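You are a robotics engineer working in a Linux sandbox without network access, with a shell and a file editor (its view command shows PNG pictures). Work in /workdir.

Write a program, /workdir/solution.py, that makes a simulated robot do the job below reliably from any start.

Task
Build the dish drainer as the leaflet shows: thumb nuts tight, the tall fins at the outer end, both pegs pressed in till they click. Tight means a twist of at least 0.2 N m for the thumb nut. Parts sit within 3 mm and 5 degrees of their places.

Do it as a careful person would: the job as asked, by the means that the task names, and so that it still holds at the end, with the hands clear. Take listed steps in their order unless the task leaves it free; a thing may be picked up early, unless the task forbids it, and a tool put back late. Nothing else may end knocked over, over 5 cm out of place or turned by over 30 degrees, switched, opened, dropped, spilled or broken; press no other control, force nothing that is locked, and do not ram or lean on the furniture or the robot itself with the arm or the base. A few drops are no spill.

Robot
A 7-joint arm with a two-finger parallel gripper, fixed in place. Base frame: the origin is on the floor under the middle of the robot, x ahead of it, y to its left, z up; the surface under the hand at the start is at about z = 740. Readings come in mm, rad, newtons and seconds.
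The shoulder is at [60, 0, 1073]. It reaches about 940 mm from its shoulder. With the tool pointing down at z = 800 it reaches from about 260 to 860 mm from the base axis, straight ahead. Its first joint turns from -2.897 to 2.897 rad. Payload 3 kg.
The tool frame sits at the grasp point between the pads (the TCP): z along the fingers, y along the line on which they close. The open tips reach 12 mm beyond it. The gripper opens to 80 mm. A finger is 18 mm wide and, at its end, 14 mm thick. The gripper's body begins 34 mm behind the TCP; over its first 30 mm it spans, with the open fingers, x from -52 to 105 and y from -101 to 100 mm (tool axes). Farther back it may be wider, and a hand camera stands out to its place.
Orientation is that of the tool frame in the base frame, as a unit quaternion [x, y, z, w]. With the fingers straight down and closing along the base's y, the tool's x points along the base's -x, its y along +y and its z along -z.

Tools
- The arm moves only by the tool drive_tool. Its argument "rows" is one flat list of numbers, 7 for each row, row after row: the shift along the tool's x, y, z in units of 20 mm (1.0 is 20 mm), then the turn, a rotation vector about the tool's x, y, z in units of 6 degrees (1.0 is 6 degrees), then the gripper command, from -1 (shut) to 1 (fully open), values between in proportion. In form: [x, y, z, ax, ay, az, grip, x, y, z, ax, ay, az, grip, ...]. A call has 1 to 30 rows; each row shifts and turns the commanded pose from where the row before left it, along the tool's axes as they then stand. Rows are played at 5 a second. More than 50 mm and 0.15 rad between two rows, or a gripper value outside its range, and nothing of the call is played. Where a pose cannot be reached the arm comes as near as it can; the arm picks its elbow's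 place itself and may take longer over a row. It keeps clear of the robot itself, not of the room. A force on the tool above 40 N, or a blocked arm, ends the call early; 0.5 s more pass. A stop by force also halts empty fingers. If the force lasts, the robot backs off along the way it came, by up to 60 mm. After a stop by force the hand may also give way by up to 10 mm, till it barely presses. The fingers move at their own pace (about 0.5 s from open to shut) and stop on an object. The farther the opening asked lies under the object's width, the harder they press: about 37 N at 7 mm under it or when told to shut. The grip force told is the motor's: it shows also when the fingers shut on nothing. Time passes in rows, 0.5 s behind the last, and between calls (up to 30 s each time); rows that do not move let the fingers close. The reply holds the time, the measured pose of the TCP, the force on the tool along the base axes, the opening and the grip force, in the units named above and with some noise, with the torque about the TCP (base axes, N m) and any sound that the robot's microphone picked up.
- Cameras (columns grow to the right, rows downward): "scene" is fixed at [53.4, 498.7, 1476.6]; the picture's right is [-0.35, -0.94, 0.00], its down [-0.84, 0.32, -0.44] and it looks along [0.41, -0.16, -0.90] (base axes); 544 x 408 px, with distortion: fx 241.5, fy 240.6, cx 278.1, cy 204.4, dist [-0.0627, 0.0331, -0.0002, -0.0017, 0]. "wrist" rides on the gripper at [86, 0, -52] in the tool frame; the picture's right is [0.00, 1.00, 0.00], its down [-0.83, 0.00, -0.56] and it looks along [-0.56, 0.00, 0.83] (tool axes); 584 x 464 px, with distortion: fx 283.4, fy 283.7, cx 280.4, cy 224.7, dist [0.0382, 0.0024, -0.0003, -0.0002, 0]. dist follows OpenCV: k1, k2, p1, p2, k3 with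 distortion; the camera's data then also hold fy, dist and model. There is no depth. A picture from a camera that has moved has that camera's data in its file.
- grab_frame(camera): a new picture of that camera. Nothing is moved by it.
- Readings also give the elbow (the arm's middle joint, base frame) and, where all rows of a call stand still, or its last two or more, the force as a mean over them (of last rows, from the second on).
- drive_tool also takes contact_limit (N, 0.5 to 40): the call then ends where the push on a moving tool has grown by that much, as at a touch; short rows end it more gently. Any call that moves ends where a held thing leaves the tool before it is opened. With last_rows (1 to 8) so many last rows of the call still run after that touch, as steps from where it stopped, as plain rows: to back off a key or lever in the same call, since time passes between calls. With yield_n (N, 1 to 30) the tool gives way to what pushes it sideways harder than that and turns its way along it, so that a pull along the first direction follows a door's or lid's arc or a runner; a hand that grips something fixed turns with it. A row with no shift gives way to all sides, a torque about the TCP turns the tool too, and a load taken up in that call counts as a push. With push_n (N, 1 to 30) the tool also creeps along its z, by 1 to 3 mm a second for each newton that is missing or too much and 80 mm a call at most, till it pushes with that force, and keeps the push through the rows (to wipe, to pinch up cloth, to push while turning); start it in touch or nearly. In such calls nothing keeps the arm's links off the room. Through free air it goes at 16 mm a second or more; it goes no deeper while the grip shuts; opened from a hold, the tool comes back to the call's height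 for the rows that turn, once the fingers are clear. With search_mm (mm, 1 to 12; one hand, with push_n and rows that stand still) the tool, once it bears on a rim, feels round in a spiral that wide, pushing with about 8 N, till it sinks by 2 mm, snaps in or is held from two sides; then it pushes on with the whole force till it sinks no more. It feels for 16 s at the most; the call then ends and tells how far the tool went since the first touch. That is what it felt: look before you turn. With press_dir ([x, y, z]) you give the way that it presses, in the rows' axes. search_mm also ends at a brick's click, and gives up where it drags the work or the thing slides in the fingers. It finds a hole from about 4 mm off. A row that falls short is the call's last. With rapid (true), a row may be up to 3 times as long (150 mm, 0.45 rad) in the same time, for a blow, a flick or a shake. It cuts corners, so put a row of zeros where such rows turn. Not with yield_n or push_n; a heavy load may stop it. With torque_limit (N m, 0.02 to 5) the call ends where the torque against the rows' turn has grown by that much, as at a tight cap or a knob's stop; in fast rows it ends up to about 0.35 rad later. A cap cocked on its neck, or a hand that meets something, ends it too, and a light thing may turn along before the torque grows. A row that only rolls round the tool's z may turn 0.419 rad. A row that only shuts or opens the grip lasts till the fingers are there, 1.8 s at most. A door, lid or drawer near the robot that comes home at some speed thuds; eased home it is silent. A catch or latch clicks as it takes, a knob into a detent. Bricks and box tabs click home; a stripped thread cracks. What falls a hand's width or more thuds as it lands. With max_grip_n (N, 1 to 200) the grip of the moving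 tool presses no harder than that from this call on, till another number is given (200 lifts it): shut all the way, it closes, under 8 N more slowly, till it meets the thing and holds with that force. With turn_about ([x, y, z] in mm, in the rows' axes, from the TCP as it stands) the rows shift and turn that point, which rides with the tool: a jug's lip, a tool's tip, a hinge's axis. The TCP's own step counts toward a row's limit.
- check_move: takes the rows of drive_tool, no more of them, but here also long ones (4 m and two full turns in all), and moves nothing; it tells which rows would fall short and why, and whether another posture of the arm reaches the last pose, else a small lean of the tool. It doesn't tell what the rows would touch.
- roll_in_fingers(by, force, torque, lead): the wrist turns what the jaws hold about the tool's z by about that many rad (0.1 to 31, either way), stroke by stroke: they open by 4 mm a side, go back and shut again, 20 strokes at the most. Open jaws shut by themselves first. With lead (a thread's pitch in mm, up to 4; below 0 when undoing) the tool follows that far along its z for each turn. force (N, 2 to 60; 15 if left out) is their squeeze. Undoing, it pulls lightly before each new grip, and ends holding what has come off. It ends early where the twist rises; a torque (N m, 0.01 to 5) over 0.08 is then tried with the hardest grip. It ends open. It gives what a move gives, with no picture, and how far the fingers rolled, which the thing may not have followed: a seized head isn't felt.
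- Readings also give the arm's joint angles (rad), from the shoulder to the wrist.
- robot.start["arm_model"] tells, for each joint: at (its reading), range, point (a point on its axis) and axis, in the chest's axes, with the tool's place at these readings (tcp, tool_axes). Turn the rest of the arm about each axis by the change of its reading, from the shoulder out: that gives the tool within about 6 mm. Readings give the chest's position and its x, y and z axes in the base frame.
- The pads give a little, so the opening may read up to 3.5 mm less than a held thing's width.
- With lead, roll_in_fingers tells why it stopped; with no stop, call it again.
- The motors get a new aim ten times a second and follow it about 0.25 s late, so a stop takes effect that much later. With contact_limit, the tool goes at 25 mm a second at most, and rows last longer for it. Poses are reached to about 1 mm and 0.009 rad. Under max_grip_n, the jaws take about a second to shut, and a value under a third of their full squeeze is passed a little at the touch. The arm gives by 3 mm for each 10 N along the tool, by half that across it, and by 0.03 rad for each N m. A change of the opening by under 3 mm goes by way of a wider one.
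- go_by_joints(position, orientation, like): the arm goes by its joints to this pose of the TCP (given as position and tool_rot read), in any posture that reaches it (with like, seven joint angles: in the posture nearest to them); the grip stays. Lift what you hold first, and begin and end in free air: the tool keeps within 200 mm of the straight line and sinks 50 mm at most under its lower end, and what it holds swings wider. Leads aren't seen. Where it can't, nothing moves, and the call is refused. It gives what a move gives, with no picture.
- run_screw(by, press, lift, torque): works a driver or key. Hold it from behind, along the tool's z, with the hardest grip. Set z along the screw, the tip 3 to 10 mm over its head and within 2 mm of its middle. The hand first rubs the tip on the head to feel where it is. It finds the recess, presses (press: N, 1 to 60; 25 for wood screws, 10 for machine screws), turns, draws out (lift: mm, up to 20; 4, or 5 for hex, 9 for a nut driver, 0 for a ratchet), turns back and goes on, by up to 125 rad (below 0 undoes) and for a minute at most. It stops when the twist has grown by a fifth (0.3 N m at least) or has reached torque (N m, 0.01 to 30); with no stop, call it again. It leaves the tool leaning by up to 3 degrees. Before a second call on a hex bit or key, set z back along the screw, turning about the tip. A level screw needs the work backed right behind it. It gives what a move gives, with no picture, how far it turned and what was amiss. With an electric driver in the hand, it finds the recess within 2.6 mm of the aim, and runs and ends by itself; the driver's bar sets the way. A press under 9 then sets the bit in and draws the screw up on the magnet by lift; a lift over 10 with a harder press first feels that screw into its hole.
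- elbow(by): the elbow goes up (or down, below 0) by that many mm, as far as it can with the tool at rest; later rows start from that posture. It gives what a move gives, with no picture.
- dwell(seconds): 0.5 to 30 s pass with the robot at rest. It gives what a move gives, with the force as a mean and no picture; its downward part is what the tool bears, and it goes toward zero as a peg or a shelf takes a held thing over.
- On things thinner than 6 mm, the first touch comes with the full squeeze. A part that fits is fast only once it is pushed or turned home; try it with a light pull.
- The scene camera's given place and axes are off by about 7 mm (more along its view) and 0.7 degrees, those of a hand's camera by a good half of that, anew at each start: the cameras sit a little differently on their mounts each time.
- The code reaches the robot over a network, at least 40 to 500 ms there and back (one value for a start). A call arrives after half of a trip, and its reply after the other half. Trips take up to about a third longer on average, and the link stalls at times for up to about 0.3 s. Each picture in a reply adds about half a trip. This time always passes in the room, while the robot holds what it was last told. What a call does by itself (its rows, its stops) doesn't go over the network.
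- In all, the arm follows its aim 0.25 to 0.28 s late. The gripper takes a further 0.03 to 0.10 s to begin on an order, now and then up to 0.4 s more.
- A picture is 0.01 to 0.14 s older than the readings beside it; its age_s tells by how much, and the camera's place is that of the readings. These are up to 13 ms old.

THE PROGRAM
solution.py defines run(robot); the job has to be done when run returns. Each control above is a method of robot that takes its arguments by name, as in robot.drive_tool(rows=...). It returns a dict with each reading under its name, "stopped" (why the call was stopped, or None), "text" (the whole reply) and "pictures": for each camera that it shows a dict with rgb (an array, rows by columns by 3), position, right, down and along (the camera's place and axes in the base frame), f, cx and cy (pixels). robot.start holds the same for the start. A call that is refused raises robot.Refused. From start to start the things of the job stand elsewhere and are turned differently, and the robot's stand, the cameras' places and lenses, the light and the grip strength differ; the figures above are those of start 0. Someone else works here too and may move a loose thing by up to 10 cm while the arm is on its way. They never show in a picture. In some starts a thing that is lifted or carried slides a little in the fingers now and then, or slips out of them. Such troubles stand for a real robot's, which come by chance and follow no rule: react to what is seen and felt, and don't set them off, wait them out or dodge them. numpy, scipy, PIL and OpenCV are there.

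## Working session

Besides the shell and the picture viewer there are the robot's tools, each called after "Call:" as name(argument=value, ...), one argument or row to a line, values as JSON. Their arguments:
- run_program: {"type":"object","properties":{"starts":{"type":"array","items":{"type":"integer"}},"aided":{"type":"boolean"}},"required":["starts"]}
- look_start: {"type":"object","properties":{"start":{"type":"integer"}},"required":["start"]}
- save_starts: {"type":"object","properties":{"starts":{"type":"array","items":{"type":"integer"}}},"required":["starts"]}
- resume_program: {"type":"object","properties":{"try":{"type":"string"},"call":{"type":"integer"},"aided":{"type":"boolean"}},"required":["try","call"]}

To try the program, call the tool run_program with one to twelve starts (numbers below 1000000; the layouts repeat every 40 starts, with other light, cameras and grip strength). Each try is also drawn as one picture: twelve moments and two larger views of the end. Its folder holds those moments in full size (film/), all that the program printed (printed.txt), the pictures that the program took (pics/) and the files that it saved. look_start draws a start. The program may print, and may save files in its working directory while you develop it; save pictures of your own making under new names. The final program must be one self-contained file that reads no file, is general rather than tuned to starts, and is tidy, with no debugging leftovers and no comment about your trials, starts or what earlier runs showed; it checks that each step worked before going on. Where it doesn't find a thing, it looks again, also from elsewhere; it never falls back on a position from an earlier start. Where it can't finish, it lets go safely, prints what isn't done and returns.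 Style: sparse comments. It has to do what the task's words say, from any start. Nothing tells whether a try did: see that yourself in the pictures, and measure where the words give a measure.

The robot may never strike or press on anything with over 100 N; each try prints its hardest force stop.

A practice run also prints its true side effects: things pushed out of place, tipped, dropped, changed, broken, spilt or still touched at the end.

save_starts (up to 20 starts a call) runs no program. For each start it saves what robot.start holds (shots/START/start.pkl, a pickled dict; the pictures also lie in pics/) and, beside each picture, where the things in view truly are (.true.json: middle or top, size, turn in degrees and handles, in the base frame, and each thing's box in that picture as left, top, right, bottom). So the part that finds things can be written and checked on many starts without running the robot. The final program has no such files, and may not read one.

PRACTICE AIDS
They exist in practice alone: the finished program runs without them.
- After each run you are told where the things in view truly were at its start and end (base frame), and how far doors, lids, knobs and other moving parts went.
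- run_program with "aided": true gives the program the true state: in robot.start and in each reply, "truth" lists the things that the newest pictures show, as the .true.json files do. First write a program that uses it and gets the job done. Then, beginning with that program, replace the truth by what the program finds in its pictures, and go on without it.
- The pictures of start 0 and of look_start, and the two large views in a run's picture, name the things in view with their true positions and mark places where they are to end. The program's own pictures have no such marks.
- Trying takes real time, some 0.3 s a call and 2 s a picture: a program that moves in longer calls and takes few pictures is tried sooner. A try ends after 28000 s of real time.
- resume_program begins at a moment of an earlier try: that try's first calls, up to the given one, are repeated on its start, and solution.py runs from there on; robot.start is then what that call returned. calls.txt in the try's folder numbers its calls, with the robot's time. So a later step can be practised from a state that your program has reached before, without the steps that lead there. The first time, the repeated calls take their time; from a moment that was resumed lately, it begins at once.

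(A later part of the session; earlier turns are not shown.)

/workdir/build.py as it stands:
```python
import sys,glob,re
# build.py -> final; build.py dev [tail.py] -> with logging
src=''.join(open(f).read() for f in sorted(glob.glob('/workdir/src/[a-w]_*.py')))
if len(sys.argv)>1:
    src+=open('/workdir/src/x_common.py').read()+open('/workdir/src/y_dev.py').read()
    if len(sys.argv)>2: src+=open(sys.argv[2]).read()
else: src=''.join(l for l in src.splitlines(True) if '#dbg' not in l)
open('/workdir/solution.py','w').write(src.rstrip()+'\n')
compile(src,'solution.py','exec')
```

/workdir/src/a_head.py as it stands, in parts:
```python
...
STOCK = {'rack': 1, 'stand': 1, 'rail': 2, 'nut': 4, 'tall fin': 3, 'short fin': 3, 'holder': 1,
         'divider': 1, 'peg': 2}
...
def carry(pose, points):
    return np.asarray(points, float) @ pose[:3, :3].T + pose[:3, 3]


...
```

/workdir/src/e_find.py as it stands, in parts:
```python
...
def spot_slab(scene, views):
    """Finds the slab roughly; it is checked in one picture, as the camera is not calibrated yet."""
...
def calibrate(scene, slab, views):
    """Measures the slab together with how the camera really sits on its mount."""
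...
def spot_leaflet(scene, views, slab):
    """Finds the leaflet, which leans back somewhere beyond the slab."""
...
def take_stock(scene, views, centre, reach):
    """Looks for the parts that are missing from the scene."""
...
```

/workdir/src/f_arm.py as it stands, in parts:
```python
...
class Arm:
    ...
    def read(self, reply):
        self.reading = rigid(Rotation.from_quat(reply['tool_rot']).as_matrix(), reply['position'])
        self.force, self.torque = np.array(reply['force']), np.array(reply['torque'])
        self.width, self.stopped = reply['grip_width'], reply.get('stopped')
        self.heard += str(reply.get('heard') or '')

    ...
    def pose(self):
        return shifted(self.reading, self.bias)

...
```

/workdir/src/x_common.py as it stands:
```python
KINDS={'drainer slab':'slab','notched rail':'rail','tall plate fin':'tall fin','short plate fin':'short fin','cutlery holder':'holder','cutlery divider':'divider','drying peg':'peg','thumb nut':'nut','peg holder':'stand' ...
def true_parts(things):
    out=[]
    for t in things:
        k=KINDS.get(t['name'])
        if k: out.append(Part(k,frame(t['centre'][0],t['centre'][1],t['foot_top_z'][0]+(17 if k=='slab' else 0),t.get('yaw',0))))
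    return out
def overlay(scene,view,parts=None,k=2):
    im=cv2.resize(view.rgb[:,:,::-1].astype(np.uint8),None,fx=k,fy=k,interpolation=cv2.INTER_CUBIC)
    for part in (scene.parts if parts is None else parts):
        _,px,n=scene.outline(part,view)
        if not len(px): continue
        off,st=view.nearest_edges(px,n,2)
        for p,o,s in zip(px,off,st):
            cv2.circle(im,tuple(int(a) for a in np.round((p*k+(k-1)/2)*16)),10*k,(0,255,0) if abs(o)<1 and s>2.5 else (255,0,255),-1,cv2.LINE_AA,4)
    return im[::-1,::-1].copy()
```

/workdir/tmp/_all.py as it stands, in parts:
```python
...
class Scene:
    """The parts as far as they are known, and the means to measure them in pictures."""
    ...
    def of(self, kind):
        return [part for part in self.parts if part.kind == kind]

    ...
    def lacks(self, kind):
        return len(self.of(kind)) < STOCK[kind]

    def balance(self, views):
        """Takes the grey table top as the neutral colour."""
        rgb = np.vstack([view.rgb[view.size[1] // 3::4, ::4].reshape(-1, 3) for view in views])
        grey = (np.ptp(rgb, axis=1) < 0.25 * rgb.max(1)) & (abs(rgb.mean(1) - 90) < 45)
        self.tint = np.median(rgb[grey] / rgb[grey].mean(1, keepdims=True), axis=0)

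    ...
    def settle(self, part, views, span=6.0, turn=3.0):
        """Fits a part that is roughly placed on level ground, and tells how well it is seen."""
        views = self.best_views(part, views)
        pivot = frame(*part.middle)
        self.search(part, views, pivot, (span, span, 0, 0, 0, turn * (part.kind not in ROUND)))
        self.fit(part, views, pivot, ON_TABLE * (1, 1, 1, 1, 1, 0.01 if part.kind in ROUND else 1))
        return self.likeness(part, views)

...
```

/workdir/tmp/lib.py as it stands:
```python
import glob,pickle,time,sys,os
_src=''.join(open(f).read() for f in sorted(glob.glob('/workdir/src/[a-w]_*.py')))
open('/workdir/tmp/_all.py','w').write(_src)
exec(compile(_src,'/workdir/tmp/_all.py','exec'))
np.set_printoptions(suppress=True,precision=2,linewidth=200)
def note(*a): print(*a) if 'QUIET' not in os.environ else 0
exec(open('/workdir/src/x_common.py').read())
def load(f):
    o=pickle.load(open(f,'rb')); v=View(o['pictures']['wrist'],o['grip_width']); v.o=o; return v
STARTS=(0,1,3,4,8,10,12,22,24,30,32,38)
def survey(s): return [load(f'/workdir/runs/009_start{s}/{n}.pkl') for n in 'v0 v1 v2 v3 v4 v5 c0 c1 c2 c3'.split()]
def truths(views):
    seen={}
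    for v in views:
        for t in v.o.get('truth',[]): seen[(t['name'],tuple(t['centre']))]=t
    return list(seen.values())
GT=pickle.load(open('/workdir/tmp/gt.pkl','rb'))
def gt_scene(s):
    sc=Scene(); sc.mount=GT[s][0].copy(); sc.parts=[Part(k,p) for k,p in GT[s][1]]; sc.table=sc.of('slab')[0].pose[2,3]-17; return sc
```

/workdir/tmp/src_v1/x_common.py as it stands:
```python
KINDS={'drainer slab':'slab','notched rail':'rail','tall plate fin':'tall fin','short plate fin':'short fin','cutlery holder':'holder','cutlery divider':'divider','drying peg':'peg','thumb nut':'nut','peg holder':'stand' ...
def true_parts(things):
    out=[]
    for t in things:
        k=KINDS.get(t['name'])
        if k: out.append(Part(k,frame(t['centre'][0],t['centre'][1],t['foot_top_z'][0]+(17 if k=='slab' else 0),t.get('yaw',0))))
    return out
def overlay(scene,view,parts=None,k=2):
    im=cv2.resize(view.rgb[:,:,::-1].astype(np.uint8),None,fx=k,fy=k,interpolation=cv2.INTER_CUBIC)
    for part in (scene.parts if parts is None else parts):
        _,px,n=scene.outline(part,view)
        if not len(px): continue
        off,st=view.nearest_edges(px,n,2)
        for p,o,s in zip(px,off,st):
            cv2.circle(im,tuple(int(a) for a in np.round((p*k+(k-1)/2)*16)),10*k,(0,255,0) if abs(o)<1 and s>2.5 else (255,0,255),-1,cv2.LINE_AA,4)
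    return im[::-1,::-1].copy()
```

```bash
cd /workdir; cat > tmp/c5.py <<'E'
import os; os.environ['QUIET']='1'
exec(open('/workdir/tmp/lib.py').read())
for s in (map(int,sys.argv[1:]) if len(sys.argv)>1 else STARTS):
    g=gt_scene(s); V=survey(s); sc=Scene(); sc.balance(V[:6]); t=time.time()
    slab=spot_slab(sc,V[:6]); sc.parts=[slab]; lf=spot_leaflet(sc,V[:6],slab); sc.parts.append(lf)
    c=calibrate(sc,slab,V); sc.settle(lf,V); take_stock(sc,V,slab.pose[:3,3],620)
    bad=[]
    for p in g.parts:
        c2=[norm(q.middle-p.middle) for q in sc.of(p.kind)]
        if not c2 or min(c2)>2: bad.append((p.kind,round(min(c2,default=99),1)))
    st=sc.of('stand'); d=sc.of('divider')
    print(s,'%.2f'%c,bad,[k for k in STOCK if sc.lacks(k)],[carry(inv(st[0].pose),p.pose[:3,3]).round(1) for p in d+sc.of('peg')] if st else None,'%.0fs'%(time.time()-t),flush=True)
E
export OMP_NUM_THREADS=1; (python3 tmp/c5.py 0 1 3 4 8 10 > tmp/o1.txt 2>&1 &); python3 tmp/c5.py 12 22 24 30 32 38; sleep 5; cat tmp/o1.txt
```

```text
12 0.93 [] [] [array([-55.9,   0.1,  18.1]), array([-0.6, -0.1,  6. ]), array([54.8, -0.8,  6. ])] 35s
22 0.95 [] [] [array([-55.5,   0.1,  18. ]), array([56.2,  0.3,  6. ]), array([0.3, 0.8, 6. ])] 39s
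24 0.90 [('holder', np.float64(6.3))] [] [array([-55.5,  -1.2,  18. ]), array([ 0.3, -0.7,  6. ]), array([55.8, -0.5,  6. ])] 39s
30 0.94 [] [] [array([-55.5,   1. ,  17.9]), array([55.7,  0.3,  6. ]), array([-0.1,  0.6,  6. ])] 41s
32 0.94 [] [] [array([-56.2,  -0.3,  18. ]), array([-0.2,  0. ,  6. ]), array([56. ,  0.8,  6. ])] 38s
38 0.94 [] [] [array([-55.8,   0.1,  18.1]), array([56. ,  0.9,  6. ]), array([-0.1,  0.6,  6. ])] 31s
0 0.87 [] [] [array([-56. ,   0.4,  18. ]), array([-0. ,  0.1,  6.1]), array([55.9,  0.3,  6. ])] 35s
1 0.93 [] [] [array([-55.4,  -0.3,  17.9]), array([ 0.5, -0.4,  5.9]), array([56.5, -0.1,  5.9])] 37s
3 0.94 [('rack', np.float64(4.7))] [] [array([-55.9,   0.2,  17.9]), array([0.2, 0.2, 5.9]), array([55.5, -0. ,  5.9])] 38s
4 0.94 [('tall fin', np.float64(2.7)), ('short fin', np.float64(6.6))] [] [array([-55.9,   0.1,  18. ]), array([-0. , -0.2,  6. ]), array([56. ,  0.1,  6. ])] 41s
8 0.92 [] [] [array([-55.7,  -0.9,  18. ]), array([0.2, 0.2, 6. ]), array([56.2,  0.4,  6.1])] 39s
10 0.93 [] [] [array([-55.6,  -0.9,  17.9]), array([ 0.4, -0.6,  6. ]), array([56.2, -0.3,  6. ])] 32s
```

```bash
cd /workdir; python3 build.py dev
```

```text
(no output)
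```

Call:
run_program(
  starts=[44,46],
  aided=true,
)

```text
start 44: the program ran to its end; ended at 985 s after 571 calls; force stops 0; side effects: none; picture: runs/020_start44/film.png
truly, at the start (base frame, mm): drainer slab middle [391.0, 440.0, 765.0], turned -38.0 degrees; notched rail middle [158.0, 396.0, 751.0], turned -76.0 degrees; notched rail middle [323.0, 181.0, 751.0], turned -47.0 degrees; tall plate fin middle [194.0, 836.0, 795.0], turned -79.0 degrees; tall plate fin middle [214.0, 736.0, 795.0], turned -79.0 degrees; tall plate fin middle [221.0, 703.0, 795.0], turned -79.0 degrees; short plate fin middle [200.0, 803.0, 779.0], turned -79.0 degrees; short plate fin middle [207.0, 769.0, 779.0], turned -79.0 degrees; short plate fin middle [227.0, 669.0, 779.0], turned -79.0 degrees; cutlery holder middle [801.0, 222.0, 781.0], turned -126.0 degrees; cutlery divider middle [501.0, 185.0, 809.0], turned -51.0 degrees; thumb nut middle [9.0, 521.0, 748.0], turned 143.0 degrees; thumb nut middle [99.0, 597.0, 748.0], turned -82.0 degrees; thumb nut middle [445.0, 23.0, 748.0], turned -130.0 degrees; thumb nut middle [588.0, -56.0, 748.0], turned -75.0 degrees; drying peg middle [536.0, 141.0, 808.0], turned 129.0 degrees
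truly, at the end (base frame, mm): drainer slab middle [390.0, 439.0, 765.0], turned -38.0 degrees; notched rail middle [305.0, 448.0, 768.0], turned -38.0 degrees; notched rail middle [362.0, 519.0, 768.0], turned -38.0 degrees; tall plate fin middle [323.0, 492.0, 806.0], turned -38.0 degrees; tall plate fin middle [302.0, 508.0, 806.0], turned -38.0 degrees; tall plate fin middle [280.0, 525.0, 806.0], turned -38.0 degrees; short plate fin middle [195.0, 828.0, 779.0], turned -78.0 degrees; short plate fin middle [201.0, 795.0, 779.0], turned -78.0 degrees; short plate fin middle [344.0, 476.0, 790.0], turned -38.0 degrees; cutlery holder middle [59.0, 486.0, 781.0], turned -30.0 degrees; cutlery divider middle [501.0, 185.0, 809.0], turned -51.0 degrees; thumb nut middle [279.0, 583.0, 787.0], turned 76.0 degrees; thumb nut middle [443.0, 455.0, 787.0], turned -132.0 degrees; thumb nut middle [388.0, 384.0, 787.0], turned -124.0 degrees; thumb nut middle [224.0, 512.0, 787.0], turned -19.0 degrees; drying peg middle [536.0, 141.0, 808.0], turned 129.0 degrees
Trying again: the nut could not be picked up.
Trying again: something has been moved.
Stopped: no way was found to pick up the short fin.
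Not done: short fin, short fin, holder, divider, peg, peg

start 46: the program ran to its end; ended at 1347 s after 758 calls; force stops 0; side effects: none; picture: runs/020_start46/film.png
truly, at the start (base frame, mm): drainer slab middle [461.0, 425.0, 765.0], turned -48.0 degrees; notched rail middle [229.0, 425.0, 751.0], turned -26.0 degrees; notched rail middle [382.0, 240.0, 751.0], turned 106.0 degrees; tall plate fin middle [203.0, 777.0, 795.0], turned -55.0 degrees; tall plate fin middle [261.0, 693.0, 795.0], turned -55.0 degrees; tall plate fin middle [280.0, 665.0, 795.0], turned -55.0 degrees; short plate fin middle [222.0, 749.0, 779.0], turned -55.0 degrees; short plate fin middle [242.0, 721.0, 779.0], turned -55.0 degrees; short plate fin middle [299.0, 637.0, 779.0], turned -55.0 degrees; cutlery holder middle [714.0, 172.0, 781.0], turned 70.0 degrees; cutlery divider middle [582.0, 133.0, 809.0], turned -40.0 degrees; thumb nut middle [109.0, 530.0, 748.0], turned -44.0 degrees; thumb nut middle [67.0, 628.0, 748.0], turned -169.0 degrees; thumb nut middle [579.0, 30.0, 748.0], turned 21.0 degrees; thumb nut middle [669.0, -48.0, 748.0], turned 87.0 degrees; drying peg middle [625.0, 97.0, 808.0], turned 140.0 degrees
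truly, at the end (base frame, mm): drainer slab middle [459.0, 422.0, 765.0], turned -48.0 degrees; notched rail middle [445.0, 505.0, 768.0], turned -48.0 degrees; notched rail middle [377.0, 446.0, 768.0], turned 132.0 degrees; tall plate fin middle [402.0, 485.0, 806.0], turned -49.0 degrees; tall plate fin middle [384.0, 506.0, 806.0], turned -49.0 degrees; tall plate fin middle [366.0, 526.0, 806.0], turned -49.0 degrees; short plate fin middle [438.0, 446.0, 790.0], turned -49.0 degrees; short plate fin middle [420.0, 466.0, 790.0], turned -49.0 degrees; short plate fin middle [455.0, 425.0, 790.0], turned -49.0 degrees; cutlery holder middle [570.0, 353.0, 798.0], turned 132.0 degrees; cutlery divider middle [570.0, 353.0, 812.0], turned -48.0 degrees; thumb nut middle [308.0, 524.0, 787.0], turned -88.0 degrees; thumb nut middle [376.0, 584.0, 787.0], turned 145.0 degrees; thumb nut middle [514.0, 428.0, 787.0], turned -28.0 degrees; thumb nut middle [447.0, 368.0, 787.0], turned 70.0 degrees; drying peg middle [484.0, 331.0, 808.0], turned 167.0 degrees
Trying again: the short fin slipped out of the fingers.
Trying again: the short fin slipped out of the fingers.
The drainer is built.
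```

```bash
cd /workdir; cut -c1-170 runs/020_start44/log.txt | awk 'NR<=135'
```

```text
   4   [p0002]
   6   [p0004]
   9   [p0006]
  11   [p0008]
  13   [p0010]
  16   [p0012]
  26   [p0014]
  30   [p0016]
  32   [p0018]
  35   [p0020]
  35 mount [-0.7  0.7  0.1 -0.3  0.1 -0.3] table 740.03 10
  35   rack [211.7 751.6 752.1] ['s', 't', 't', 's', 's', 't']
  35   found stand [536.9 140.1 758.1] 0.58
  35   found divider [502.5 184.3 809. ] 0.90
  35   found peg [571.3  96.3 808.2] 0.92
  35   found peg [536.5 140.1 808.2] 0.85
  35   found holder [803.7 222.7 781. ] 0.81
  35   found rail [324.3 179.9 751.1] 0.92
  35   found rail [158.7 394.7 751.3] 0.93
  35   found nut [445.8  22.5 747.9] 0.94
  35   found nut [588.6 -57.3 748. ] 0.87
  35   found nut [ 10.3 519.6 747.9] 0.90
  35   found nut [100.3 596.4 747.9] 0.91
  35 pick rail [158.7 394.7 751.3] w 20 at [ 0.  0. 15.] tool [28.  0. -0.] cost 0
  67   [p0022]
  67   seen 0.96 [-0.3  0.1  0.  -0.  -0.  -0. ]
  72   width 19.6 [-0.3 -0.2  0.2] [-0.1  0.   0.5  0.3 -0.  -0.2] None
  74   to slab [308. 447. 757.] up [0. 0. 1.] tool [81.  0. -0.]
  77   [p0029]
  77   in hand 0.84 [-0.  -0.1  0.5 -0.   0.3  0. ]
  77   in hand 0.86 [-0.1 -0.1  0.5 -0.   0.3  0. ]
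  77   slab [0.  0.2 0.1] 1.00 82
  85   down [-0.3  0.5 -0.2] [-0.1  0.3  0.8] in row 20: the force on the tool
  88   [p0037]
  88   slab [-0.1 -0.1  0. ] 0.98 92
  88   sits rail [-0.3  0.1  0.1  0.  -0.1 -0.2] 0.91
  88 pick rail [324.3 179.9 751.1] w 20 at [ 0.  0. 15.] tool [99. -0.  0.] cost 0
  92   [p0039]
  92   seen 0.99 [-0.1 -0.1 -0.  -0.   0.  -0. ]
  97   width 19.8 [ 0.1 -0.6  0.5] [ 0.2  0.8  1.   0.  -0.3  0.2] None
 100   to slab [363. 518. 757.] up [0. 0. 1.] tool [83.  0. -0.]
 104   [p0046]
 104   in hand 0.83 [ 0.1 -0.1  0.  -0.   0.4 -0.1]
 104   in hand 0.82 [ 0.1 -0.1  0.1 -0.   0.4 -0.1]
 104   slab [-0.1 -0.1 -0. ] 0.99 71
 112   down [ 0.6  0.4 -0.5] [-0.9 -0.2 -0.6] in row 20: the force on the tool
 116   [p0054]
 116   slab [-0.1  0.2 -0. ] 1.00 78
 116   sits rail [ 0.   0.8 -0.5 -0.   0.  -0. ] 0.92
 116 pick nut [588.6 -57.3 748. ] w 24.5 at [ 0.  0. 15.] tool [21.  0. -0.] cost 0
 121   [p0056]
 121   seen 0.94 [ 0.  -0.3 -0.  -0.  -0.  -0. ]
 126   width 24.5 [-0.4  0.4 -0.1] [-0.9 -0.8  0.2 -0.   0.1 -0.1] None
 129   to slab [225. 511. 785.] up [0. 0. 1.] tool [25. -0.  0.]
 137   [p0064]
 137   in hand 0.71 [ 0.1  0.   0.2 -0.   0.2  0. ]
 137   in hand 0.85 [-3.6 -0.   2.5 -0.  -1.2  0. ]
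 137   slab [ 0.1 -0.1  0.1] 1.00 51
 143   down [-0.1 -0.1  2.9] [0.  0.1 0.6] in row 10: the force on the tool
 144   down [0.6 0.2 3.1] [ 0.1 -0.2  1. ] in row 4: the force on the tool 
 150   search
 150   down [-0.4  3.2 -2.5] [-1.2  0.5  1.5] in row 5: it sank and bears agai
 162   sweep -45.0 135.0 [-0.6 -0.2  0.5] None
 166   stroke 181 25.6 [-2.2 -5.6  5.6] -0.07 
 174   stroke 361 25.4 [-2.9 -4.2  3.7] -0.03 
 182   stroke 542 25.8 [-3.4 -2.3  1.1] 0.01 
 191   stroke 722 25.6 [-0.3  0.3  0. ] -0.06 
 198   stroke 902 25.6 [-2.5 -6.2  5.4] -0.01 
 207   stroke 1082 25.3 [-0.3 -4.6  6.6] -0.03 
 215   stroke 1263 25.5 [-0.7 -3.2  1.4] 0.02 
 222   stroke 1443 25.2 [-0.2 -1.8  4. ] 0.0 
 230   stroke 1624 25.2 [-2.7 -1.   2.9] 0.01 
 239   stroke 1804 25.4 [-4.7 -3.6  1.8] 0.03 
 247   stroke 1985 25.2 [-1.3 -3.4  0.2] 0.01 
 255   stroke 2157 24.9 [ 0.2 -0.4 -0.1] -0.07 in row 9: the torque grew by the amount as
 262    twist 0.1
 263    twist 0.05
 264    twist 0.09
 265    twist 0.12
 266    twist 0.09
 268    twist 0.26
 269    twist 0.17
 270    twist 0.2
 271    twist 0.36
 275   [p0151]
 275   slab [-0.4 -0.4  0.1] 1.00 62
 275   sits nut [-0.1  0.1  0.1  0.  -0.  -0. ] 0.91
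 275 pick nut [ 10.3 519.6 747.9] w 24.5 at [ 0.  0. 15.] tool [25.  0. -0.] cost 0
 279   [p0153]
 279   seen 0.87 [ 0.5 -0.1 -0.   0.   0.   0. ]
 284   width 0.0 [ 1.1 -0.5 -0.7] [-0.1 -0.6  0.1 -0.1 -0.1  0. ] None
 288   SETBACK the nut could not be picked up
 292   [p0161]
 294   [p0163]
 297   [p0165]
 297   fallen nut [-42. 551. 748.] up [-0. -0. 10.] 0.97 1.07
 309   [p0167]
 312   [p0169]
 315   [p0171]
 315   fallen nut [-41. 550. 748.] up [-0.  0. 10.] 0.95 1.05
 315 pick nut [-41.4 550.5 747.9] w 24.5 at [ 0.  0. 15.] tool [15. -0.  0.] cost 0
 322   [p0173]
 322   seen 0.91 [-0.   0.1 -0.   0.  -0.   0. ]
 327   width 25.2 [-0.2  0.3  0. ] [-0.8  1.6  1.4  0.1 -0.1  0. ] None
 330   to slab [279. 582. 785.] up [0. 0. 1.] tool [13.  0. -0.]
 334   [p0180]
 334   in hand 0.69 [-0.3  0.  -0.3  0.   0.3 -0. ]
 334   in hand 0.88 [-3.4 -0.   1.4  0.  -0.7  0. ]
 334   slab [ 0.2 -0.1 -0. ] 1.00 50
 340   down [-0.3 -0.9  3.9] [ 0.9 -0.2  1.1] in row 8: the force on the tool 
 341   down [-0.2 -0.8  3.9] [-0.5 -0.3  1.1] in row 4: the force on the tool 
 348   search
 348   down [-0.3  2.  -1.5] [-0.5  0.7 -1.2] in row 5: it sank and bears agai
 361   sweep -45.0 135.0 [-0.6  0.4 -0.5] None
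 365   stroke 180 25.9 [-1.9 -4.7  1.9] -0.01 
 373   stroke 361 25.3 [-3.5 -5.   2.2] -0.03 
 381   stroke 541 25.6 [-4.8 -3.1 -0.2] -0.01 
 390   stroke 722 25.7 [-0.7 -0.4 -0.5] -0.01 
 397   stroke 902 25.4 [ 0.  -0.1 -1.3] -0.02 
 405   stroke 1082 25.6 [ 2.2 -1.3  2.1] -0.05 
 413   stroke 1262 25.5 [ 2.2 -0.4  0.5] -0.02 
 421   stroke 1443 25.3 [0.  3.9 0.1] 0.05 
 429   stroke 1623 25.3 [ 1.4 -0.5  0.4] -0.05 
 437   stroke 1803 25.5 [-0.5 -0.5  1.8] -0.01 
 445   stroke 1983 25.0 [-0.8  0.2  0.2] -0.02 
 453   stroke 2159 25.1 [1.4 0.9 1. ] -0.08 in row 9: the torque grew by the amount as
 459    twist 0.07
 460    twist 0.07
 461    twist 0.21
 462    twist 0.29
 466   [p0262]
 466   slab [-0.4  0.1 -0.1] 0.98 51
 466   sits nut [-0.1  0.   0.1  0.  -0.  -0. ] 0.89
 466 pick nut [445.8  22.5 747.9] w 24.5 at [ 0.  0. 15.] tool [27.  0. -0.] cost 0
 472   [p0264]
```

View /workdir/runs/020_start44/film.png

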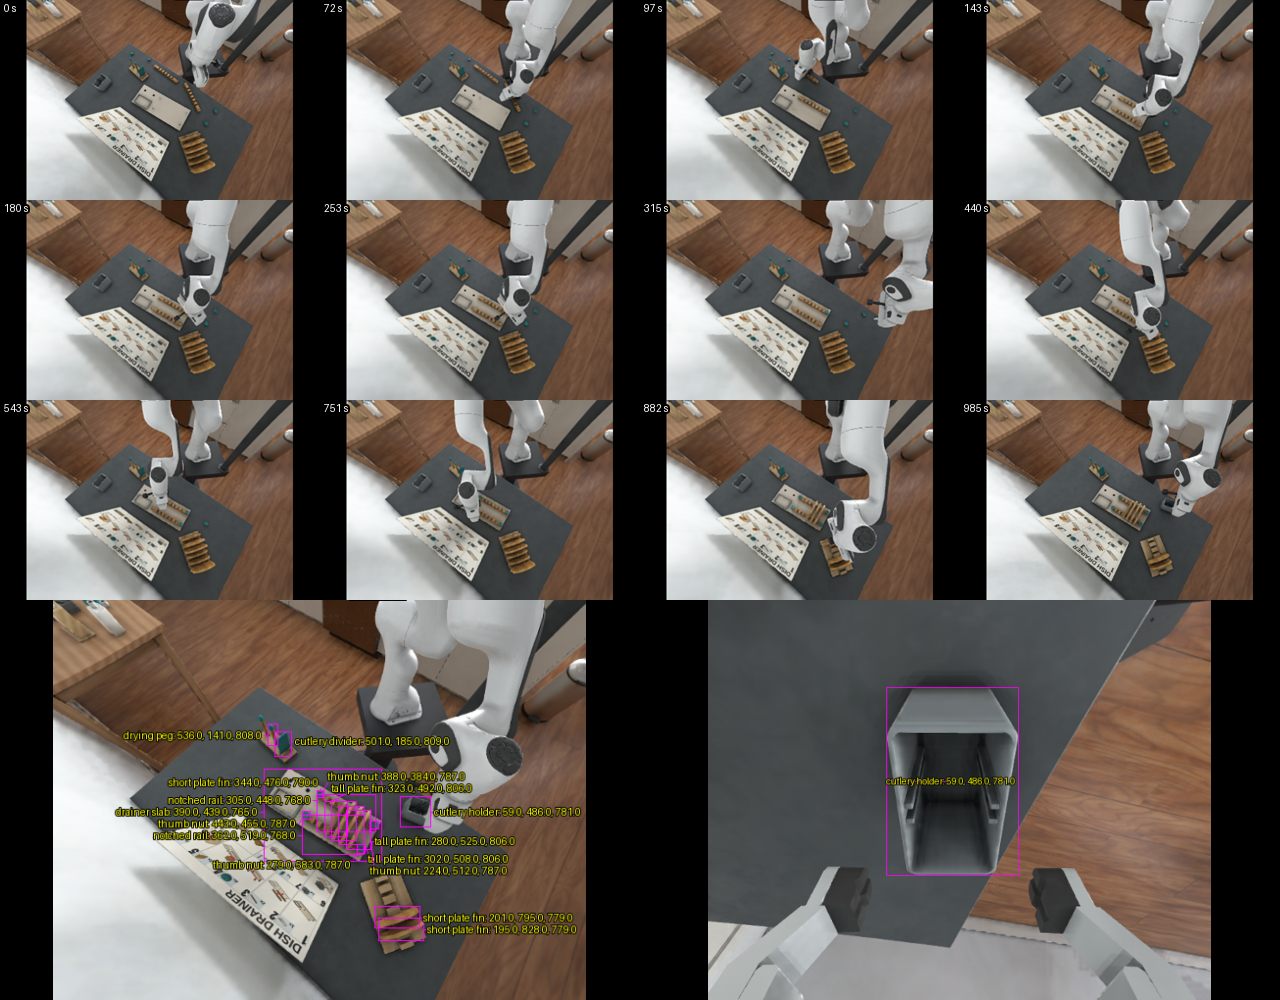

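```bash
cd /workdir; cut -c1-150 runs/020_start44/log.txt | awk 'NR>135' | grep -v stroke | grep -v '\[p0'
```

```text
 472   seen 0.94 [ 0.4  0.1 -0.   0.   0.   0. ]
 478   width 24.9 [-0.5  0.7  1.5] [-0.9  0.4 -1.   0.  -0.1 -0.2] None
 480   to slab [389. 384. 785.] up [0. 0. 1.] tool [18.  0. -0.]
 486   in hand 0.68 [-0.3 -0.  -0.4  0.   0.1 -0. ]
 486   in hand 0.90 [-3.5 -0.   1.5  0.  -1.2  0. ]
 486   slab [ 0.4 -0.1  0. ] 0.99 205
 491   down [-0.9  1.5  3.4] [ 0.2 -0.2 -0.7] in row 7: the force on the tool 
 493   down [-0.9  1.1  3.5] [ 0.5 -0.5  0.6] in row 3: the force on the tool 
 500   search
 500   down [ 1.4  3.  -1.4] [ 0.9 -1.2  1.1] in row 5: it sank and bears agai
 512   sweep -45.0 135.0 [-0.   0.7  0.8] None
 617    twist 0.15
 618    twist 0.12
 619    twist 0.2
 620    twist 0.27
 622    twist 0.12
 623    twist 0.09
 624    twist 0.02
 625    twist -0.02
 626    twist 0.12
 628    twist 0.15
 629    twist 0.23
 630    twist 0.24
 631    twist 0.16
 632    twist 0.38
 636   slab [-0.4 -0.3 -0.2] 0.97 207
 636   sits nut [-0.   0.1 -0.1 -0.   0.   0. ] 0.75
 636 pick nut [100.3 596.4 747.9] w 24.5 at [ 0.  0. 15.] tool [ 4. -0.  0.] cost 0
 640   seen 0.94 [ 0.  -0.6  0.  -0.  -0.  -0. ]
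 645   width 25.0 [-0.3 -0.3  0.3] [-0.2  0.5 -0.5  0.2 -0.1  0.2] None
 648   to slab [444. 454. 785.] up [0. 0. 1.] tool [17.  0. -0.]
 653   in hand 0.63 [-0.2  0.  -0.2  0.   0.2  0. ]
 653   in hand 0.85 [-3.8  0.   1.8  0.  -1.  -0. ]
 653   slab [-0.1 -0.3 -0.1] 0.99 150
 659   down [-0.5 -0.8  3.1] [ 0.   0.1 -0.4] in row 9: the force on the tool 
 660   down [-0.4 -0.8  3.1] [-0.5 -1.2  0.1] in row 3: the force on the tool 
 667   search
 667   down [ 1.   3.7 -2.2] [ 0.1  1.1 -0.4] in row 5: it sank and bears agai
 679   sweep -45.0 135.0 [ 0.2  0.6 -0.1] None
 778    twist 0.08
 779    twist 0.06
 781    twist 0.09
 783    twist 0.08
 784    twist 0.13
 785    twist 0.18
 786    twist 0.26
 787    twist 0.23
 789    twist 0.29
 794   slab [ 0.3  0.  -0.1] 0.97 170
 794   sits nut [-0.1  0.1 -0.1 -0.  -0.   0. ] 0.91
 794 pick tall fin [221.7 701.4 795.6] w 10 at [ 0.  0. 92.] tool [-65.   0.   0.] cost 0
 800   seen 1.00 [-0.3  0.4 -0.  -0.  -0.  -0.4]
 805   width 9.4 [-0.4  0.8 -0.1] [-0.2  0.8  0.8  0.  -0.1 -0. ] None
 808   to slab [281. 524. 759.] up [0. 0. 1.] tool [-15.  -0.  -0.]
 810   in hand 0.97 [ 0.2 -0.1 -0.4 -0.   0.6 -0.1]
 810   in hand 0.97 [-0.9 -0.1 -0.7  0.   1.3 -0.1]
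 810   slab [ 0.1 -0.4  0.1] 0.98 113
 817   down [0.6 1.1 0.5] [0.5 0.3 1.1] in row 14: the force on the tool
 821   slab [ 0.2 -0.  -0. ] 0.99 142
 821   sits tall fin [-0.   0.9  0.7 -0.  -0.1 -0.2] 0.99
 821 pick tall fin [215.  734.5 795.6] w 10 at [ 0.  0. 92.] tool [-66.   0.   0.] cost 0
 824   seen 1.00 [-0.7 -0.   0.  -0.   0.  -0.4]
 829   width 9.7 [0.8 0.4 1.8] [-0.4  0.4  0.3 -0.2 -0.  -0.1] None
 831   to slab [302. 507. 759.] up [0. 0. 1.] tool [-12.  -0.  -0.]
 836   in hand 0.98 [-0.  -0.1 -0.   0.   0.1 -0.1]
 836   in hand 1.00 [-1.2 -0.1 -0.2  0.   0.9 -0. ]
 836   slab [0.1 0.1 0. ] 0.99 141
 842   down [0.6 0.5 0.2] [0.3 0.8 0.6] in row 14: the force on the tool
 846   slab [-0.1 -0.1  0. ] 0.99 166
 846   sits tall fin [ 0.   0.8  0.6 -0.  -0.1 -0.4] 1.00
 846 pick tall fin [195.  835.3 795.5] w 10 at [ 0.  0. 92.] tool [-69.   7. -17.] cost 6
 849   seen 0.94 [ 0.2 -0.6 -0.   0.   0.  -0.4]
 854   width 10.0 [1.3 0.3 3.5] [-0.1  0.4 -1.3  0.7 -0.   0.1] None
 857   to slab [324. 490. 759.] up [0. 0. 1.] tool [-10.  -0.  -0.]
 862   in hand 0.90 [ 0.  -0.1 -0.   0.1 -0.1 -0.1]
 862   in hand 0.96 [-1.9 -0.1 -0.3  0.1  1.2 -0.2]
 862   slab [ 0.2 -0.  -0.1] 0.99 161
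 868   down [ 0.7  0.9 10.3] [-1.4  0.2  0.9] in row 9: the force on the tool 
 869   down [ 0.6  1.2 10. ] [-0.6  0.2  0.9] in row 3: the force on the tool 
 874   search
 874   down [-0.8  0.5  0.8] [-0.7  1.4  0.8] in row 5: it sank and bears agai
 878   slab [ 0.  -0.1  0. ] 1.00 216
 878   sits tall fin [-0.   0.6  0.6 -0.  -0.2 -0.2] 0.99
 878 pick short fin [228.4 668.5 779.1] w 10 at [ 0.  0. 62.] tool [-64.   0.   0.] cost 0
 882   GONE short fin [228.4 668.5 779.1]
 882   GONE short fin [210.6 772.5 779. ]
 882   SETBACK something has been moved
 891   fallen short fin [222. 694. 779.] up [-0.  0. 10.] 0.86 0.72
 906   fallen short fin [222. 694. 779.] up [ 0. -0. 10.] 0.88 0.67
 906   fallen short fin [196. 827. 779.] up [ 0. -0. 10.] 0.92 0.69
 920   fallen short fin [196. 827. 779.] up [-0. -0. 10.] 0.98 0.76
 920 pick short fin [222.2 693.8 778.8] w 10 at [ 0.  0. 62.] tool [-65.  -0.  -0.] cost 0
 925   seen 1.00 [ 0.2  1.3  0.   0.  -0.   0.1]
 930   width 9.1 [-0.6  0.6  0.4] [ 0.   0.8  0.  -0.1 -0.1 -0.2] None
 933   to slab [343. 475. 763.] up [-0.2  0.   1. ] tool [-6.  9. -1.]
 937   in hand 0.98 [ 0.4 -0.1  0.1  0.   0.8 -0.1]
 937   in hand 0.99 [-3.4 -0.   2.   0.1  5.1 -0.1]
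 937   slab [-0.1 -0.1 -0. ] 0.98 123
 943   down [-0.   1.1 -1.3] [0.1 0.7 0.7] 
 947   slab [ 0.   0.2 -0. ] 0.97 150
 947   sits short fin [-0.8  0.9  0.6  0.   0.  -0.2] 0.85
 947 move holder [6, 6, 6, 6, 6]
 947 pick holder [803.7 222.7 781. ] w 58 at [ 0.  0. 70.] tool [37. -0. -0.] cost 0
 956   seen 0.85 [-2.4  0.8 -0.1 -0.   0.   0.8]
 961   width 57.7 [0.3 0.2 0.6] [ 1.   0.3  1.9 -0.1  0.1  0.2] None
 964   to None [ 60. 485. 740.] up [0. 0. 1.] tool [60. -0.  0.]
 976   in hand 0.57 [ 0.  -0.1  0.6  0.1  0.4 -0. ]
 976   in hand 0.52 [ 1.3 -0.  -3.   0.1 -1.9 -0. ]
 981   down [ 0.4 -0.4 -0.6] [0.  0.4 0.2] in row 5: the force on the tool 
 984 END
```

```bash
cd /workdir; cut -c1-150 runs/020_start46/log.txt | grep -v stroke | grep -v '\[p0' | awk '$1>700 || /twist/ || /in hand/'
```

```text
  80   in hand 0.78 [ 0.2  0.2  0.1  0.  -0.1  0. ]
  80   in hand 0.77 [-0.   0.1  0.2  0.  -0.  -0. ]
 107   in hand 0.81 [-0.   0.1 -0.3  0.  -0.2  0.2]
 107   in hand 0.74 [ 0.2  0.1 -0.5  0.  -0.1  0.2]
 136   in hand 0.68 [-0.1  0.  -0.1 -0.   0.2  0. ]
 136   in hand 0.88 [-2.6  0.   1.5 -0.  -0.4 -0. ]
 270    twist -0.04
 272    twist 0.04
 273    twist 0.12
 274    twist 0.09
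 276    twist 0.23
 277    twist 0.27
 278    twist 0.37
 300   in hand 0.71 [-0.1  0.  -0.1  0.   0.2 -0. ]
 300   in hand 0.88 [-3.1  0.   1.7 -0.  -1.1 -0. ]
 466    twist 0.02
 467    twist 0.09
 468    twist 0.16
 470    twist 0.16
 471    twist 0.12
 472    twist 0.1
 474    twist 0.09
 475    twist 0.06
 476    twist 0.01
 478    twist 0.21
 479    twist 0.28
 480    twist 0.15
 482    twist 0.21
 483    twist 0.28
 484    twist 0.32
 509   in hand 0.76 [-0.2  0.  -0.1 -0.   0.3 -0. ]
 509   in hand 0.88 [-3.6 -0.   2.   0.  -0.9  0. ]
 644    twist 0.04
 645    twist 0.08
 646    twist 0.15
 647    twist 0.15
 649    twist 0.26
 650    twist 0.21
 651    twist 0.19
 652    twist 0.21
 654    twist 0.38
 677   in hand 0.63 [-0.3  0.  -0.4 -0.   0.  -0. ]
 677   in hand 0.83 [-3.6  0.   1.5 -0.  -0.5 -0. ]
 702   sweep -45.0 135.0 [-0.1  0.4 -0. ] None
 807    twist 0.0
 809    twist 0.01
 810    twist 0.17
 811    twist 0.06
 812    twist 0.14
 814    twist 0.13
 815    twist 0.12
 816    twist 0.27
 818    twist 0.17
 819    twist 0.3
 823   slab [ 0.3 -0.3 -0.2] 0.99 187
 823   sits nut [-0.2 -0.  -0.1  0.  -0.  -0. ] 0.91
 823 pick tall fin [280.4 666.1 795.8] w 10 at [ 0.  0. 92.] tool [-37.   0.   0.] cost 0
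 828   seen 1.00 [-0.4  0.2 -0.  -0.   0.  -0.3]
 833   width 9.6 [0.2 0.4 0.8] [ 0.6  0.2 -0.3 -0.2  0.2 -0.2] None
 836   to slab [367. 528. 759.] up [0. 0. 1.] tool [-18.   0.   0.]
 839   in hand 0.93 [-0.   0.1  0.3  0.3  0.1  0.2]
 839   in hand 0.91 [-0.6 -0.   1.8  0.3  0.3  0.2]
 839   slab [-0.5 -0.3  0.2] 0.98 112
 847   down [0.  0.1 0.5] [ 0.1  0.2 -0.2] in row 14: the force on the tool
 851   slab [0.1 0.1 0. ] 0.97 134
 851   sits tall fin [-0.5  0.4  0.7 -0.   0.3 -0. ] 0.98
 851 pick tall fin [261.1 694.1 795.8] w 10 at [ 0.  0. 92.] tool [-39.   0.   0.] cost 0
 853   seen 1.00 [-0.2  0.9 -0.  -0.  -0.  -0.3]
 858   width 9.1 [-0.2  0.1  0.9] [ 0.4 -1.  -0.  -0.2 -0.1 -0.3] None
 861   to slab [384. 508. 759.] up [0. 0. 1.] tool [-15.  -0.  -0.]
 866   in hand 0.87 [ 0.   0.2  0.  -0.2  0.3  0.1]
 866   in hand 0.89 [-1.3  0.1  1.3 -0.2  1.1  0. ]
 866   slab [-0.1 -0.1 -0. ] 0.98 137
 872   down [-0.1 -0.1  8.3] [-0.7 -0.5 -1.3] in row 10: the force on the tool
 874   down [0.4 0.4 0.8] [-0.1 -0.2  0.7] in row 6: the force on the tool 
 878   slab [ 0.1 -0.1  0. ] 0.99 164
 878   sits tall fin [ 0.3  0.7  0.3 -0.  -0.4 -0.1] 1.00
 878 pick tall fin [203.4 778.3 795.8] w 10 at [ 0.  0. 92.] tool [-45.   0.   0.] cost 0
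 882   seen 1.00 [-0.3  0.2  0.  -0.  -0.  -0.4]
 887   width 9.4 [-0.8  0.3  0.3] [ 0.1  0.5 -0.8  0.  -0.1  0. ] None
 890   to slab [402. 488. 759.] up [0. 0. 1.] tool [-13.  -0.  -0.]
 895   in hand 0.90 [ 0.   0.1 -0.2  0.2  0.2  0.2]
 895   in hand 0.90 [-0.1  0.1 -0.3  0.3  0.3  0.2]
 895   slab [-0.1  0.1 -0.1] 1.00 169
 901   down [-0.3  0.6  9.8] [-0.8 -0.2  0.3] in row 10: the force on the tool
 903   down [0.5 0.3 9.3] [-1.1  0.  -1.5] in row 3: the force on the tool 
 909   search
 909   down [ 0.8 -2.1  0.9] [-0.2  1.1  1.1] in row 5: it sank and bears agai
 913   slab [ 0.  -0.3  0. ] 0.99 207
 913   sits tall fin [-0.5  0.1  0.4  0.  -0.  -0.6] 1.00
 913 pick short fin [241.6 722.2 779.3] w 10 at [ 0.  0. 62.] tool [-41.   0.   0.] cost 0
 918   seen 0.99 [-0.1  0.7 -0.   0.   0.  -0.4]
 923   width 8.9 [ 0.2  0.3 -0.5] [-0.5 -0.1 -0.1  0.1  0.  -0. ] None
 926   to slab [418. 469. 763.] up [-0.2  0.   1. ] tool [-10.   9.  -2.]
 931   in hand 0.62 [ 0.3  0.  -0.2  0.1  0.1 -0. ]
 931   in hand 0.74 [-0.6 -0.1  2.   0.3  0.8 -0.1]
 931   slab [0.  0.2 0. ] 1.00 118
 938   down [ 0.2  0.2 -1.1] [0.  1.3 1.6] 
 942   slab [ 0.1 -0.2  0. ] 0.97 148
 942   sits short fin [-1.5  0.2  0.8 -0.   1.2 -0.3] 0.88
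 942 pick short fin [223.8 750.7 779.3] w 10 at [ 0.  0. 62.] tool [-43.   0.   0.] cost 0
 947   seen 1.00 [-0.4 -1.   0.  -0.  -0.   0.3]
 952   width 9.3 [0.3 0.5 0.4] [-0.7 -0.   0.4  0.1 -0.1  0.1] None
 955   LOST [222.6 751.4 848.5] stopped in row 3: the held thing left the tool; the commanded pose is now the measured one 
 956   SETBACK the short fin slipped out of the fingers
 965   fallen short fin [240. 729. 769.] up [-10.  -0.  -0.] 0.92 0.81
 982   fallen short fin [239. 729. 769.] up [-10.  -0.  -0.] 0.91 0.78
 982 move holder [6, 6, 6, 6, 6]
 982 pick holder [715.6 172.1 781.3] w 58 at [25.  0. 70.] tool [52.  0. -0.] cost 1
1004   seen 0.97 [-0.2  1.5 -0.1  0.   0.   2. ]
1009   width 57.9 [0.3 0.1 0.1] [ 0.6  0.3 -0.  -0.  -0.2  0. ] None
1012   to None [147. 492. 740.] up [0. 0. 1.] tool [67.  0. -0.]
1022   in hand 0.59 [-0.1  0.1  0.1  0.  -0.3 -0.1]
1022   in hand 0.60 [-0.1  0.1  0.1  0.  -0.3 -0.1]
1028   down [0.2 0.4 0. ] [1.1 0.5 0.6] in row 6: the force on the tool 
1032 plan 1
1032 pick short fin [239.4 728.9 768.9] w 68.4 at [-8.  0.  1.] tool [48.  0. -0.] cost 2
1041   seen 0.89 [-0.1 -0.1  0.2  0.2  0.   0. ]
1047   width 67.7 [ 0.4 -0.8 -0.2] [ 0.1  0.1  0.1  0.2 -0.2 -0. ] None
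1049   LOST [221.7 753.3 804.9] None 
1050   SETBACK the short fin slipped out of the fingers
1062   fallen short fin [238. 730. 769.] up [-10.  -0.  -0.] 0.87 0.77
1079   fallen short fin [238. 730. 769.] up [-10.  -0.  -0.] 0.89 0.76
1079 plan 1
1079 pick short fin [237.9 730.1 769. ] w 68.4 at [-8.  0.  1.] tool [48.  0. -0.] cost 2
1091   seen 0.89 [-0.  -0.  -0.2  0.1  0.   0. ]
1097   width 68.1 [0.1 0.6 0.4] [-0.8 -0.2  0.9 -0.1  0.1 -0.2] None
1100   to holder [117. 509. 822.] up [0. 0. 1.] tool [ 66. -82.  37.]
1105   in hand 0.92 [-0.4 -0.  -0.6 -0.   0.4  0.1]
1105   in hand 0.94 [-0.4 -0.  -0.6 -0.   0.4  0. ]
1105   holder [ 0.1 -0.6  0.2] 0.46 50
1111   down [-0.2  0.1  0. ] [-0.4 -0.3  0.9] in row 6: the force on the tool 
1115 pick short fin [117.5 509.9 853.2] w 10 at [ 0.  0. 62.] tool [-23.  -0.   0.] cost 0
1121   seen 0.97 [-0.4  0.1  0.   0.  -0.  -0. ]
1126   width 9.0 [ 0.5 -0.7 -0.9] [-0.7  0.4 -0.7  0.1 -0.   0. ] None
1129   to slab [437. 449. 762.] up [-0.1  0.   1. ] tool [-7.  7. -1.]
1134   in hand 0.72 [-0.2  0.   0.1  0.  -0.5 -0. ]
1134   in hand 0.73 [ 0.3 -0.   0.5  0.  -1.2 -0. ]
1134   slab [ 0.1  0.1 -0. ] 0.98 159
1140   down [-0.1  0.5 -1.1] [-2.1  0.6  2.8] 
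1144   slab [ 0.  -0.1 -0. ] 0.98 180
1144   sits short fin [-1.1  0.5  0.6 -0.   0.7 -0.4] 0.94
1144 pick short fin [299.6 638.1 779.3] w 10 at [ 0.  0. 62.] tool [-35.   0.  -0.] cost 0
1148   seen 1.00 [-0.3  0.7 -0.   0.  -0.   0. ]
1153   width 9.2 [-0.7 -0.3 -0.3] [-0.   0.2 -0.1 -0.1  0.2  0. ] None
1156   to slab [455. 429. 762.] up [-0.1  0.   1. ] tool [-5.  7. -0.]
1160   in hand 0.83 [ 0.1  0.   0.2  0.1  0.1 -0. ]
1160   in hand 0.82 [ 1.4 -0.   1.1  0.1 -1.5 -0.1]
1160   slab [-0.   0.1  0. ] 0.96 177
1167   down [0.4 0.6 6. ] [-0.7  0.1  0.9] in row 11: the force on the tool
1168   down [0.3 0.3 5.7] [ 0.3 -0.5  0.8] in row 3: the force on the tool 
1186   search
1186   down [-0.5 -1.  -1.7] [ 3.7  5.5 -1.2] 
1191   slab [ 0.5 -1.4 -0.3] 1.00 210
1191   sits short fin [-0.8  0.3  0.5 -0.   0.4 -0.6] 0.86
1191 pick holder [147.  492.9 781.2] w 58 at [ 0.  0. 70.] tool [70. -0.  0.] cost 0
1196   seen 0.71 [-0.3  0.  -0.1  0.  -0.   0.1]
1201   width 57.7 [ 0.3 -0.2 -0.7] [ 0.3  0.  -0.8 -0.4 -0.   0.2] None
1204   to slab [570. 355. 757.] up [0. 0. 1.] tool [97.  0. -0.]
1211   in hand 0.62 [-0.2  0.2  0.1 -0.  -0.7  0. ]
1211   in hand 0.63 [-0.2  0.2  0.1 -0.  -0.7  0. ]
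1211   slab [ 0.   0.2 -0. ] 0.94 141
1217   down [-0.2 -0.2  0.7] [ 0.8 -0.3 -0.1] in row 9: the force on the tool 
1221   slab [ 0.4  0.3 -0.1] 0.88 176
1221   sits holder [ 1.  -0.5 -0.1 -0.1 -0.1 -0. ] 0.70
1221 pick divider [582.  133.5 809.2] w 5 at [ 0.  0. 94.] tool [36.  0.  0.] cost 0
1225   seen 0.42 [-0.2  0.1 -0.  -0.   0.  -0.4]
1230   width 4.6 [0.  0.1 0.2] [-0.1 -0.1 -0.3  0.  -0.3  0. ] None
1233   to slab [571. 355. 761.] up [0. 0. 1.] tool [ 7.  0. -0.]
1236   in hand 0.88 [-0.1  0.2  0.2 -0.  -0.5  0.2]
1236   in hand 0.88 [-2.4  0.1  0.8 -0.   0.8  0.1]
1236   slab [-0.5 -0.   0.1] 0.82 117
1250   down [-0.5 -0.3  0.6] [0.6 0.3 0.5] in row 13: the force on the tool
1254   slab [-0.  -0.   0.1] 0.96 115
1254   sits divider [ 0.1  0.2  0.2 -0.  -0.1  0.1] 0.54
1254 pick peg [624.8  97.7 808.4] w 16.8 at [  0.   0. 112.] tool [20.  0.  0.] cost 0
1257   seen 0.94 [ 0.5  0.4 -0.   0.  -0.   0. ]
1262   width 15.7 [-0.4 -0.9  0.1] [-0.7  0.6  0.5 -0.4  0.   0.1] None
1265   to slab [484. 332. 751.] up [0. 0. 1.] tool [19.  0.  0.]
1268   in hand 0.98 [ 0.   0.   0.2 -0.  -0.1  0. ]
1268   in hand 0.95 [-1.3  0.   1.4  0.   0.3 -0. ]
1268   slab [-0.  -0.2  0.1] 0.86 165
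1274   down [-0.3  0.3  1.1] [-1.2 -0.4 -3.3] in row 10: the force on the tool
1276   press 0.7 
1277   press 2.0 
1278   press 3.3 
1279   press 6.7 
1280   press 5.4 
1281   press 9.2 
1282   press 9.9 
1283   press 11.5 
1284   press 12.1 
1285   HEARD snap
1285   press 10.7 snap
1290   slab [ 0.2 -0.2 -0. ] 0.63 170
1290   sits peg [-0.4  1.3  0.6 -0.1 -0.2  0. ] 0.93
1290 pick peg [667.9  61.7 808.4] w 16.8 at [  0.   0. 112.] tool [24.  0.  0.] cost 0
1293   seen 0.97 [ 0.3 -0.  -0.  -0.  -0.   0. ]
1298   width 15.3 [ 0.3 -0.3  0.3] [-0.6 -0.5 -1.6  0.1  0.   0.2] None
1301   to slab [534. 275. 751.] up [0. 0. 1.] tool [27.  0.  0.]
1305   in hand 0.92 [ 0.   0.1  0.1 -0.   0.3 -0. ]
1305   in hand 0.95 [-3.5 -0.   4.4  0.   1.2  0. ]
1305   slab [-0.1 -0.   0. ] 0.83 176
1311   down [-0.1  0.4  1.8] [-0.2  0.2 -3.3] in row 9: the force on the tool 
1312   press -1.8 
1313   press -0.1 
1314   press 4.2 
1315   press 5.5 
1316   press 7.4 
1317   press 7.7 
1318   press 10.2 
1320   press 10.7 
1321   press 9.4 
1322   HEARD snap
1322   press 10.0 snap
1326   slab [ 0.2  0.  -0. ] 0.72 176
1326   sits peg [-0.4  1.1  0.4 -0.  -0.2  0. ] 0.93
1347   sits short fin [-0.9 -0.1 -0.  -0.1  0.3 -0.5] 0.86
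1347   sits tall fin [-0.1  0.5 -0.3 -0.1  0.  -0.5] 0.97
1347   sits tall fin [-0.3  0.3 -0.3 -0.1  0.  -0.3] 0.91
1347   sits short fin [ 0.1  0.3 -0.2 -0.  -0.2 -0.6] 0.92
1347   sits tall fin [ 0.3  0.  -0.4  0.  -0.2 -0.6] 0.92
1347   sits divider [ 0.  -1.1  0.2  0.1  0.1  0. ] 0.71
1347   sits holder [ 0.4 -1.3  0.1  0.3  0.   0.1] 0.83
1347   sits short fin [-0.2  0.6 -0.1  0.   0.  -0.6] 0.92
1347 END
```

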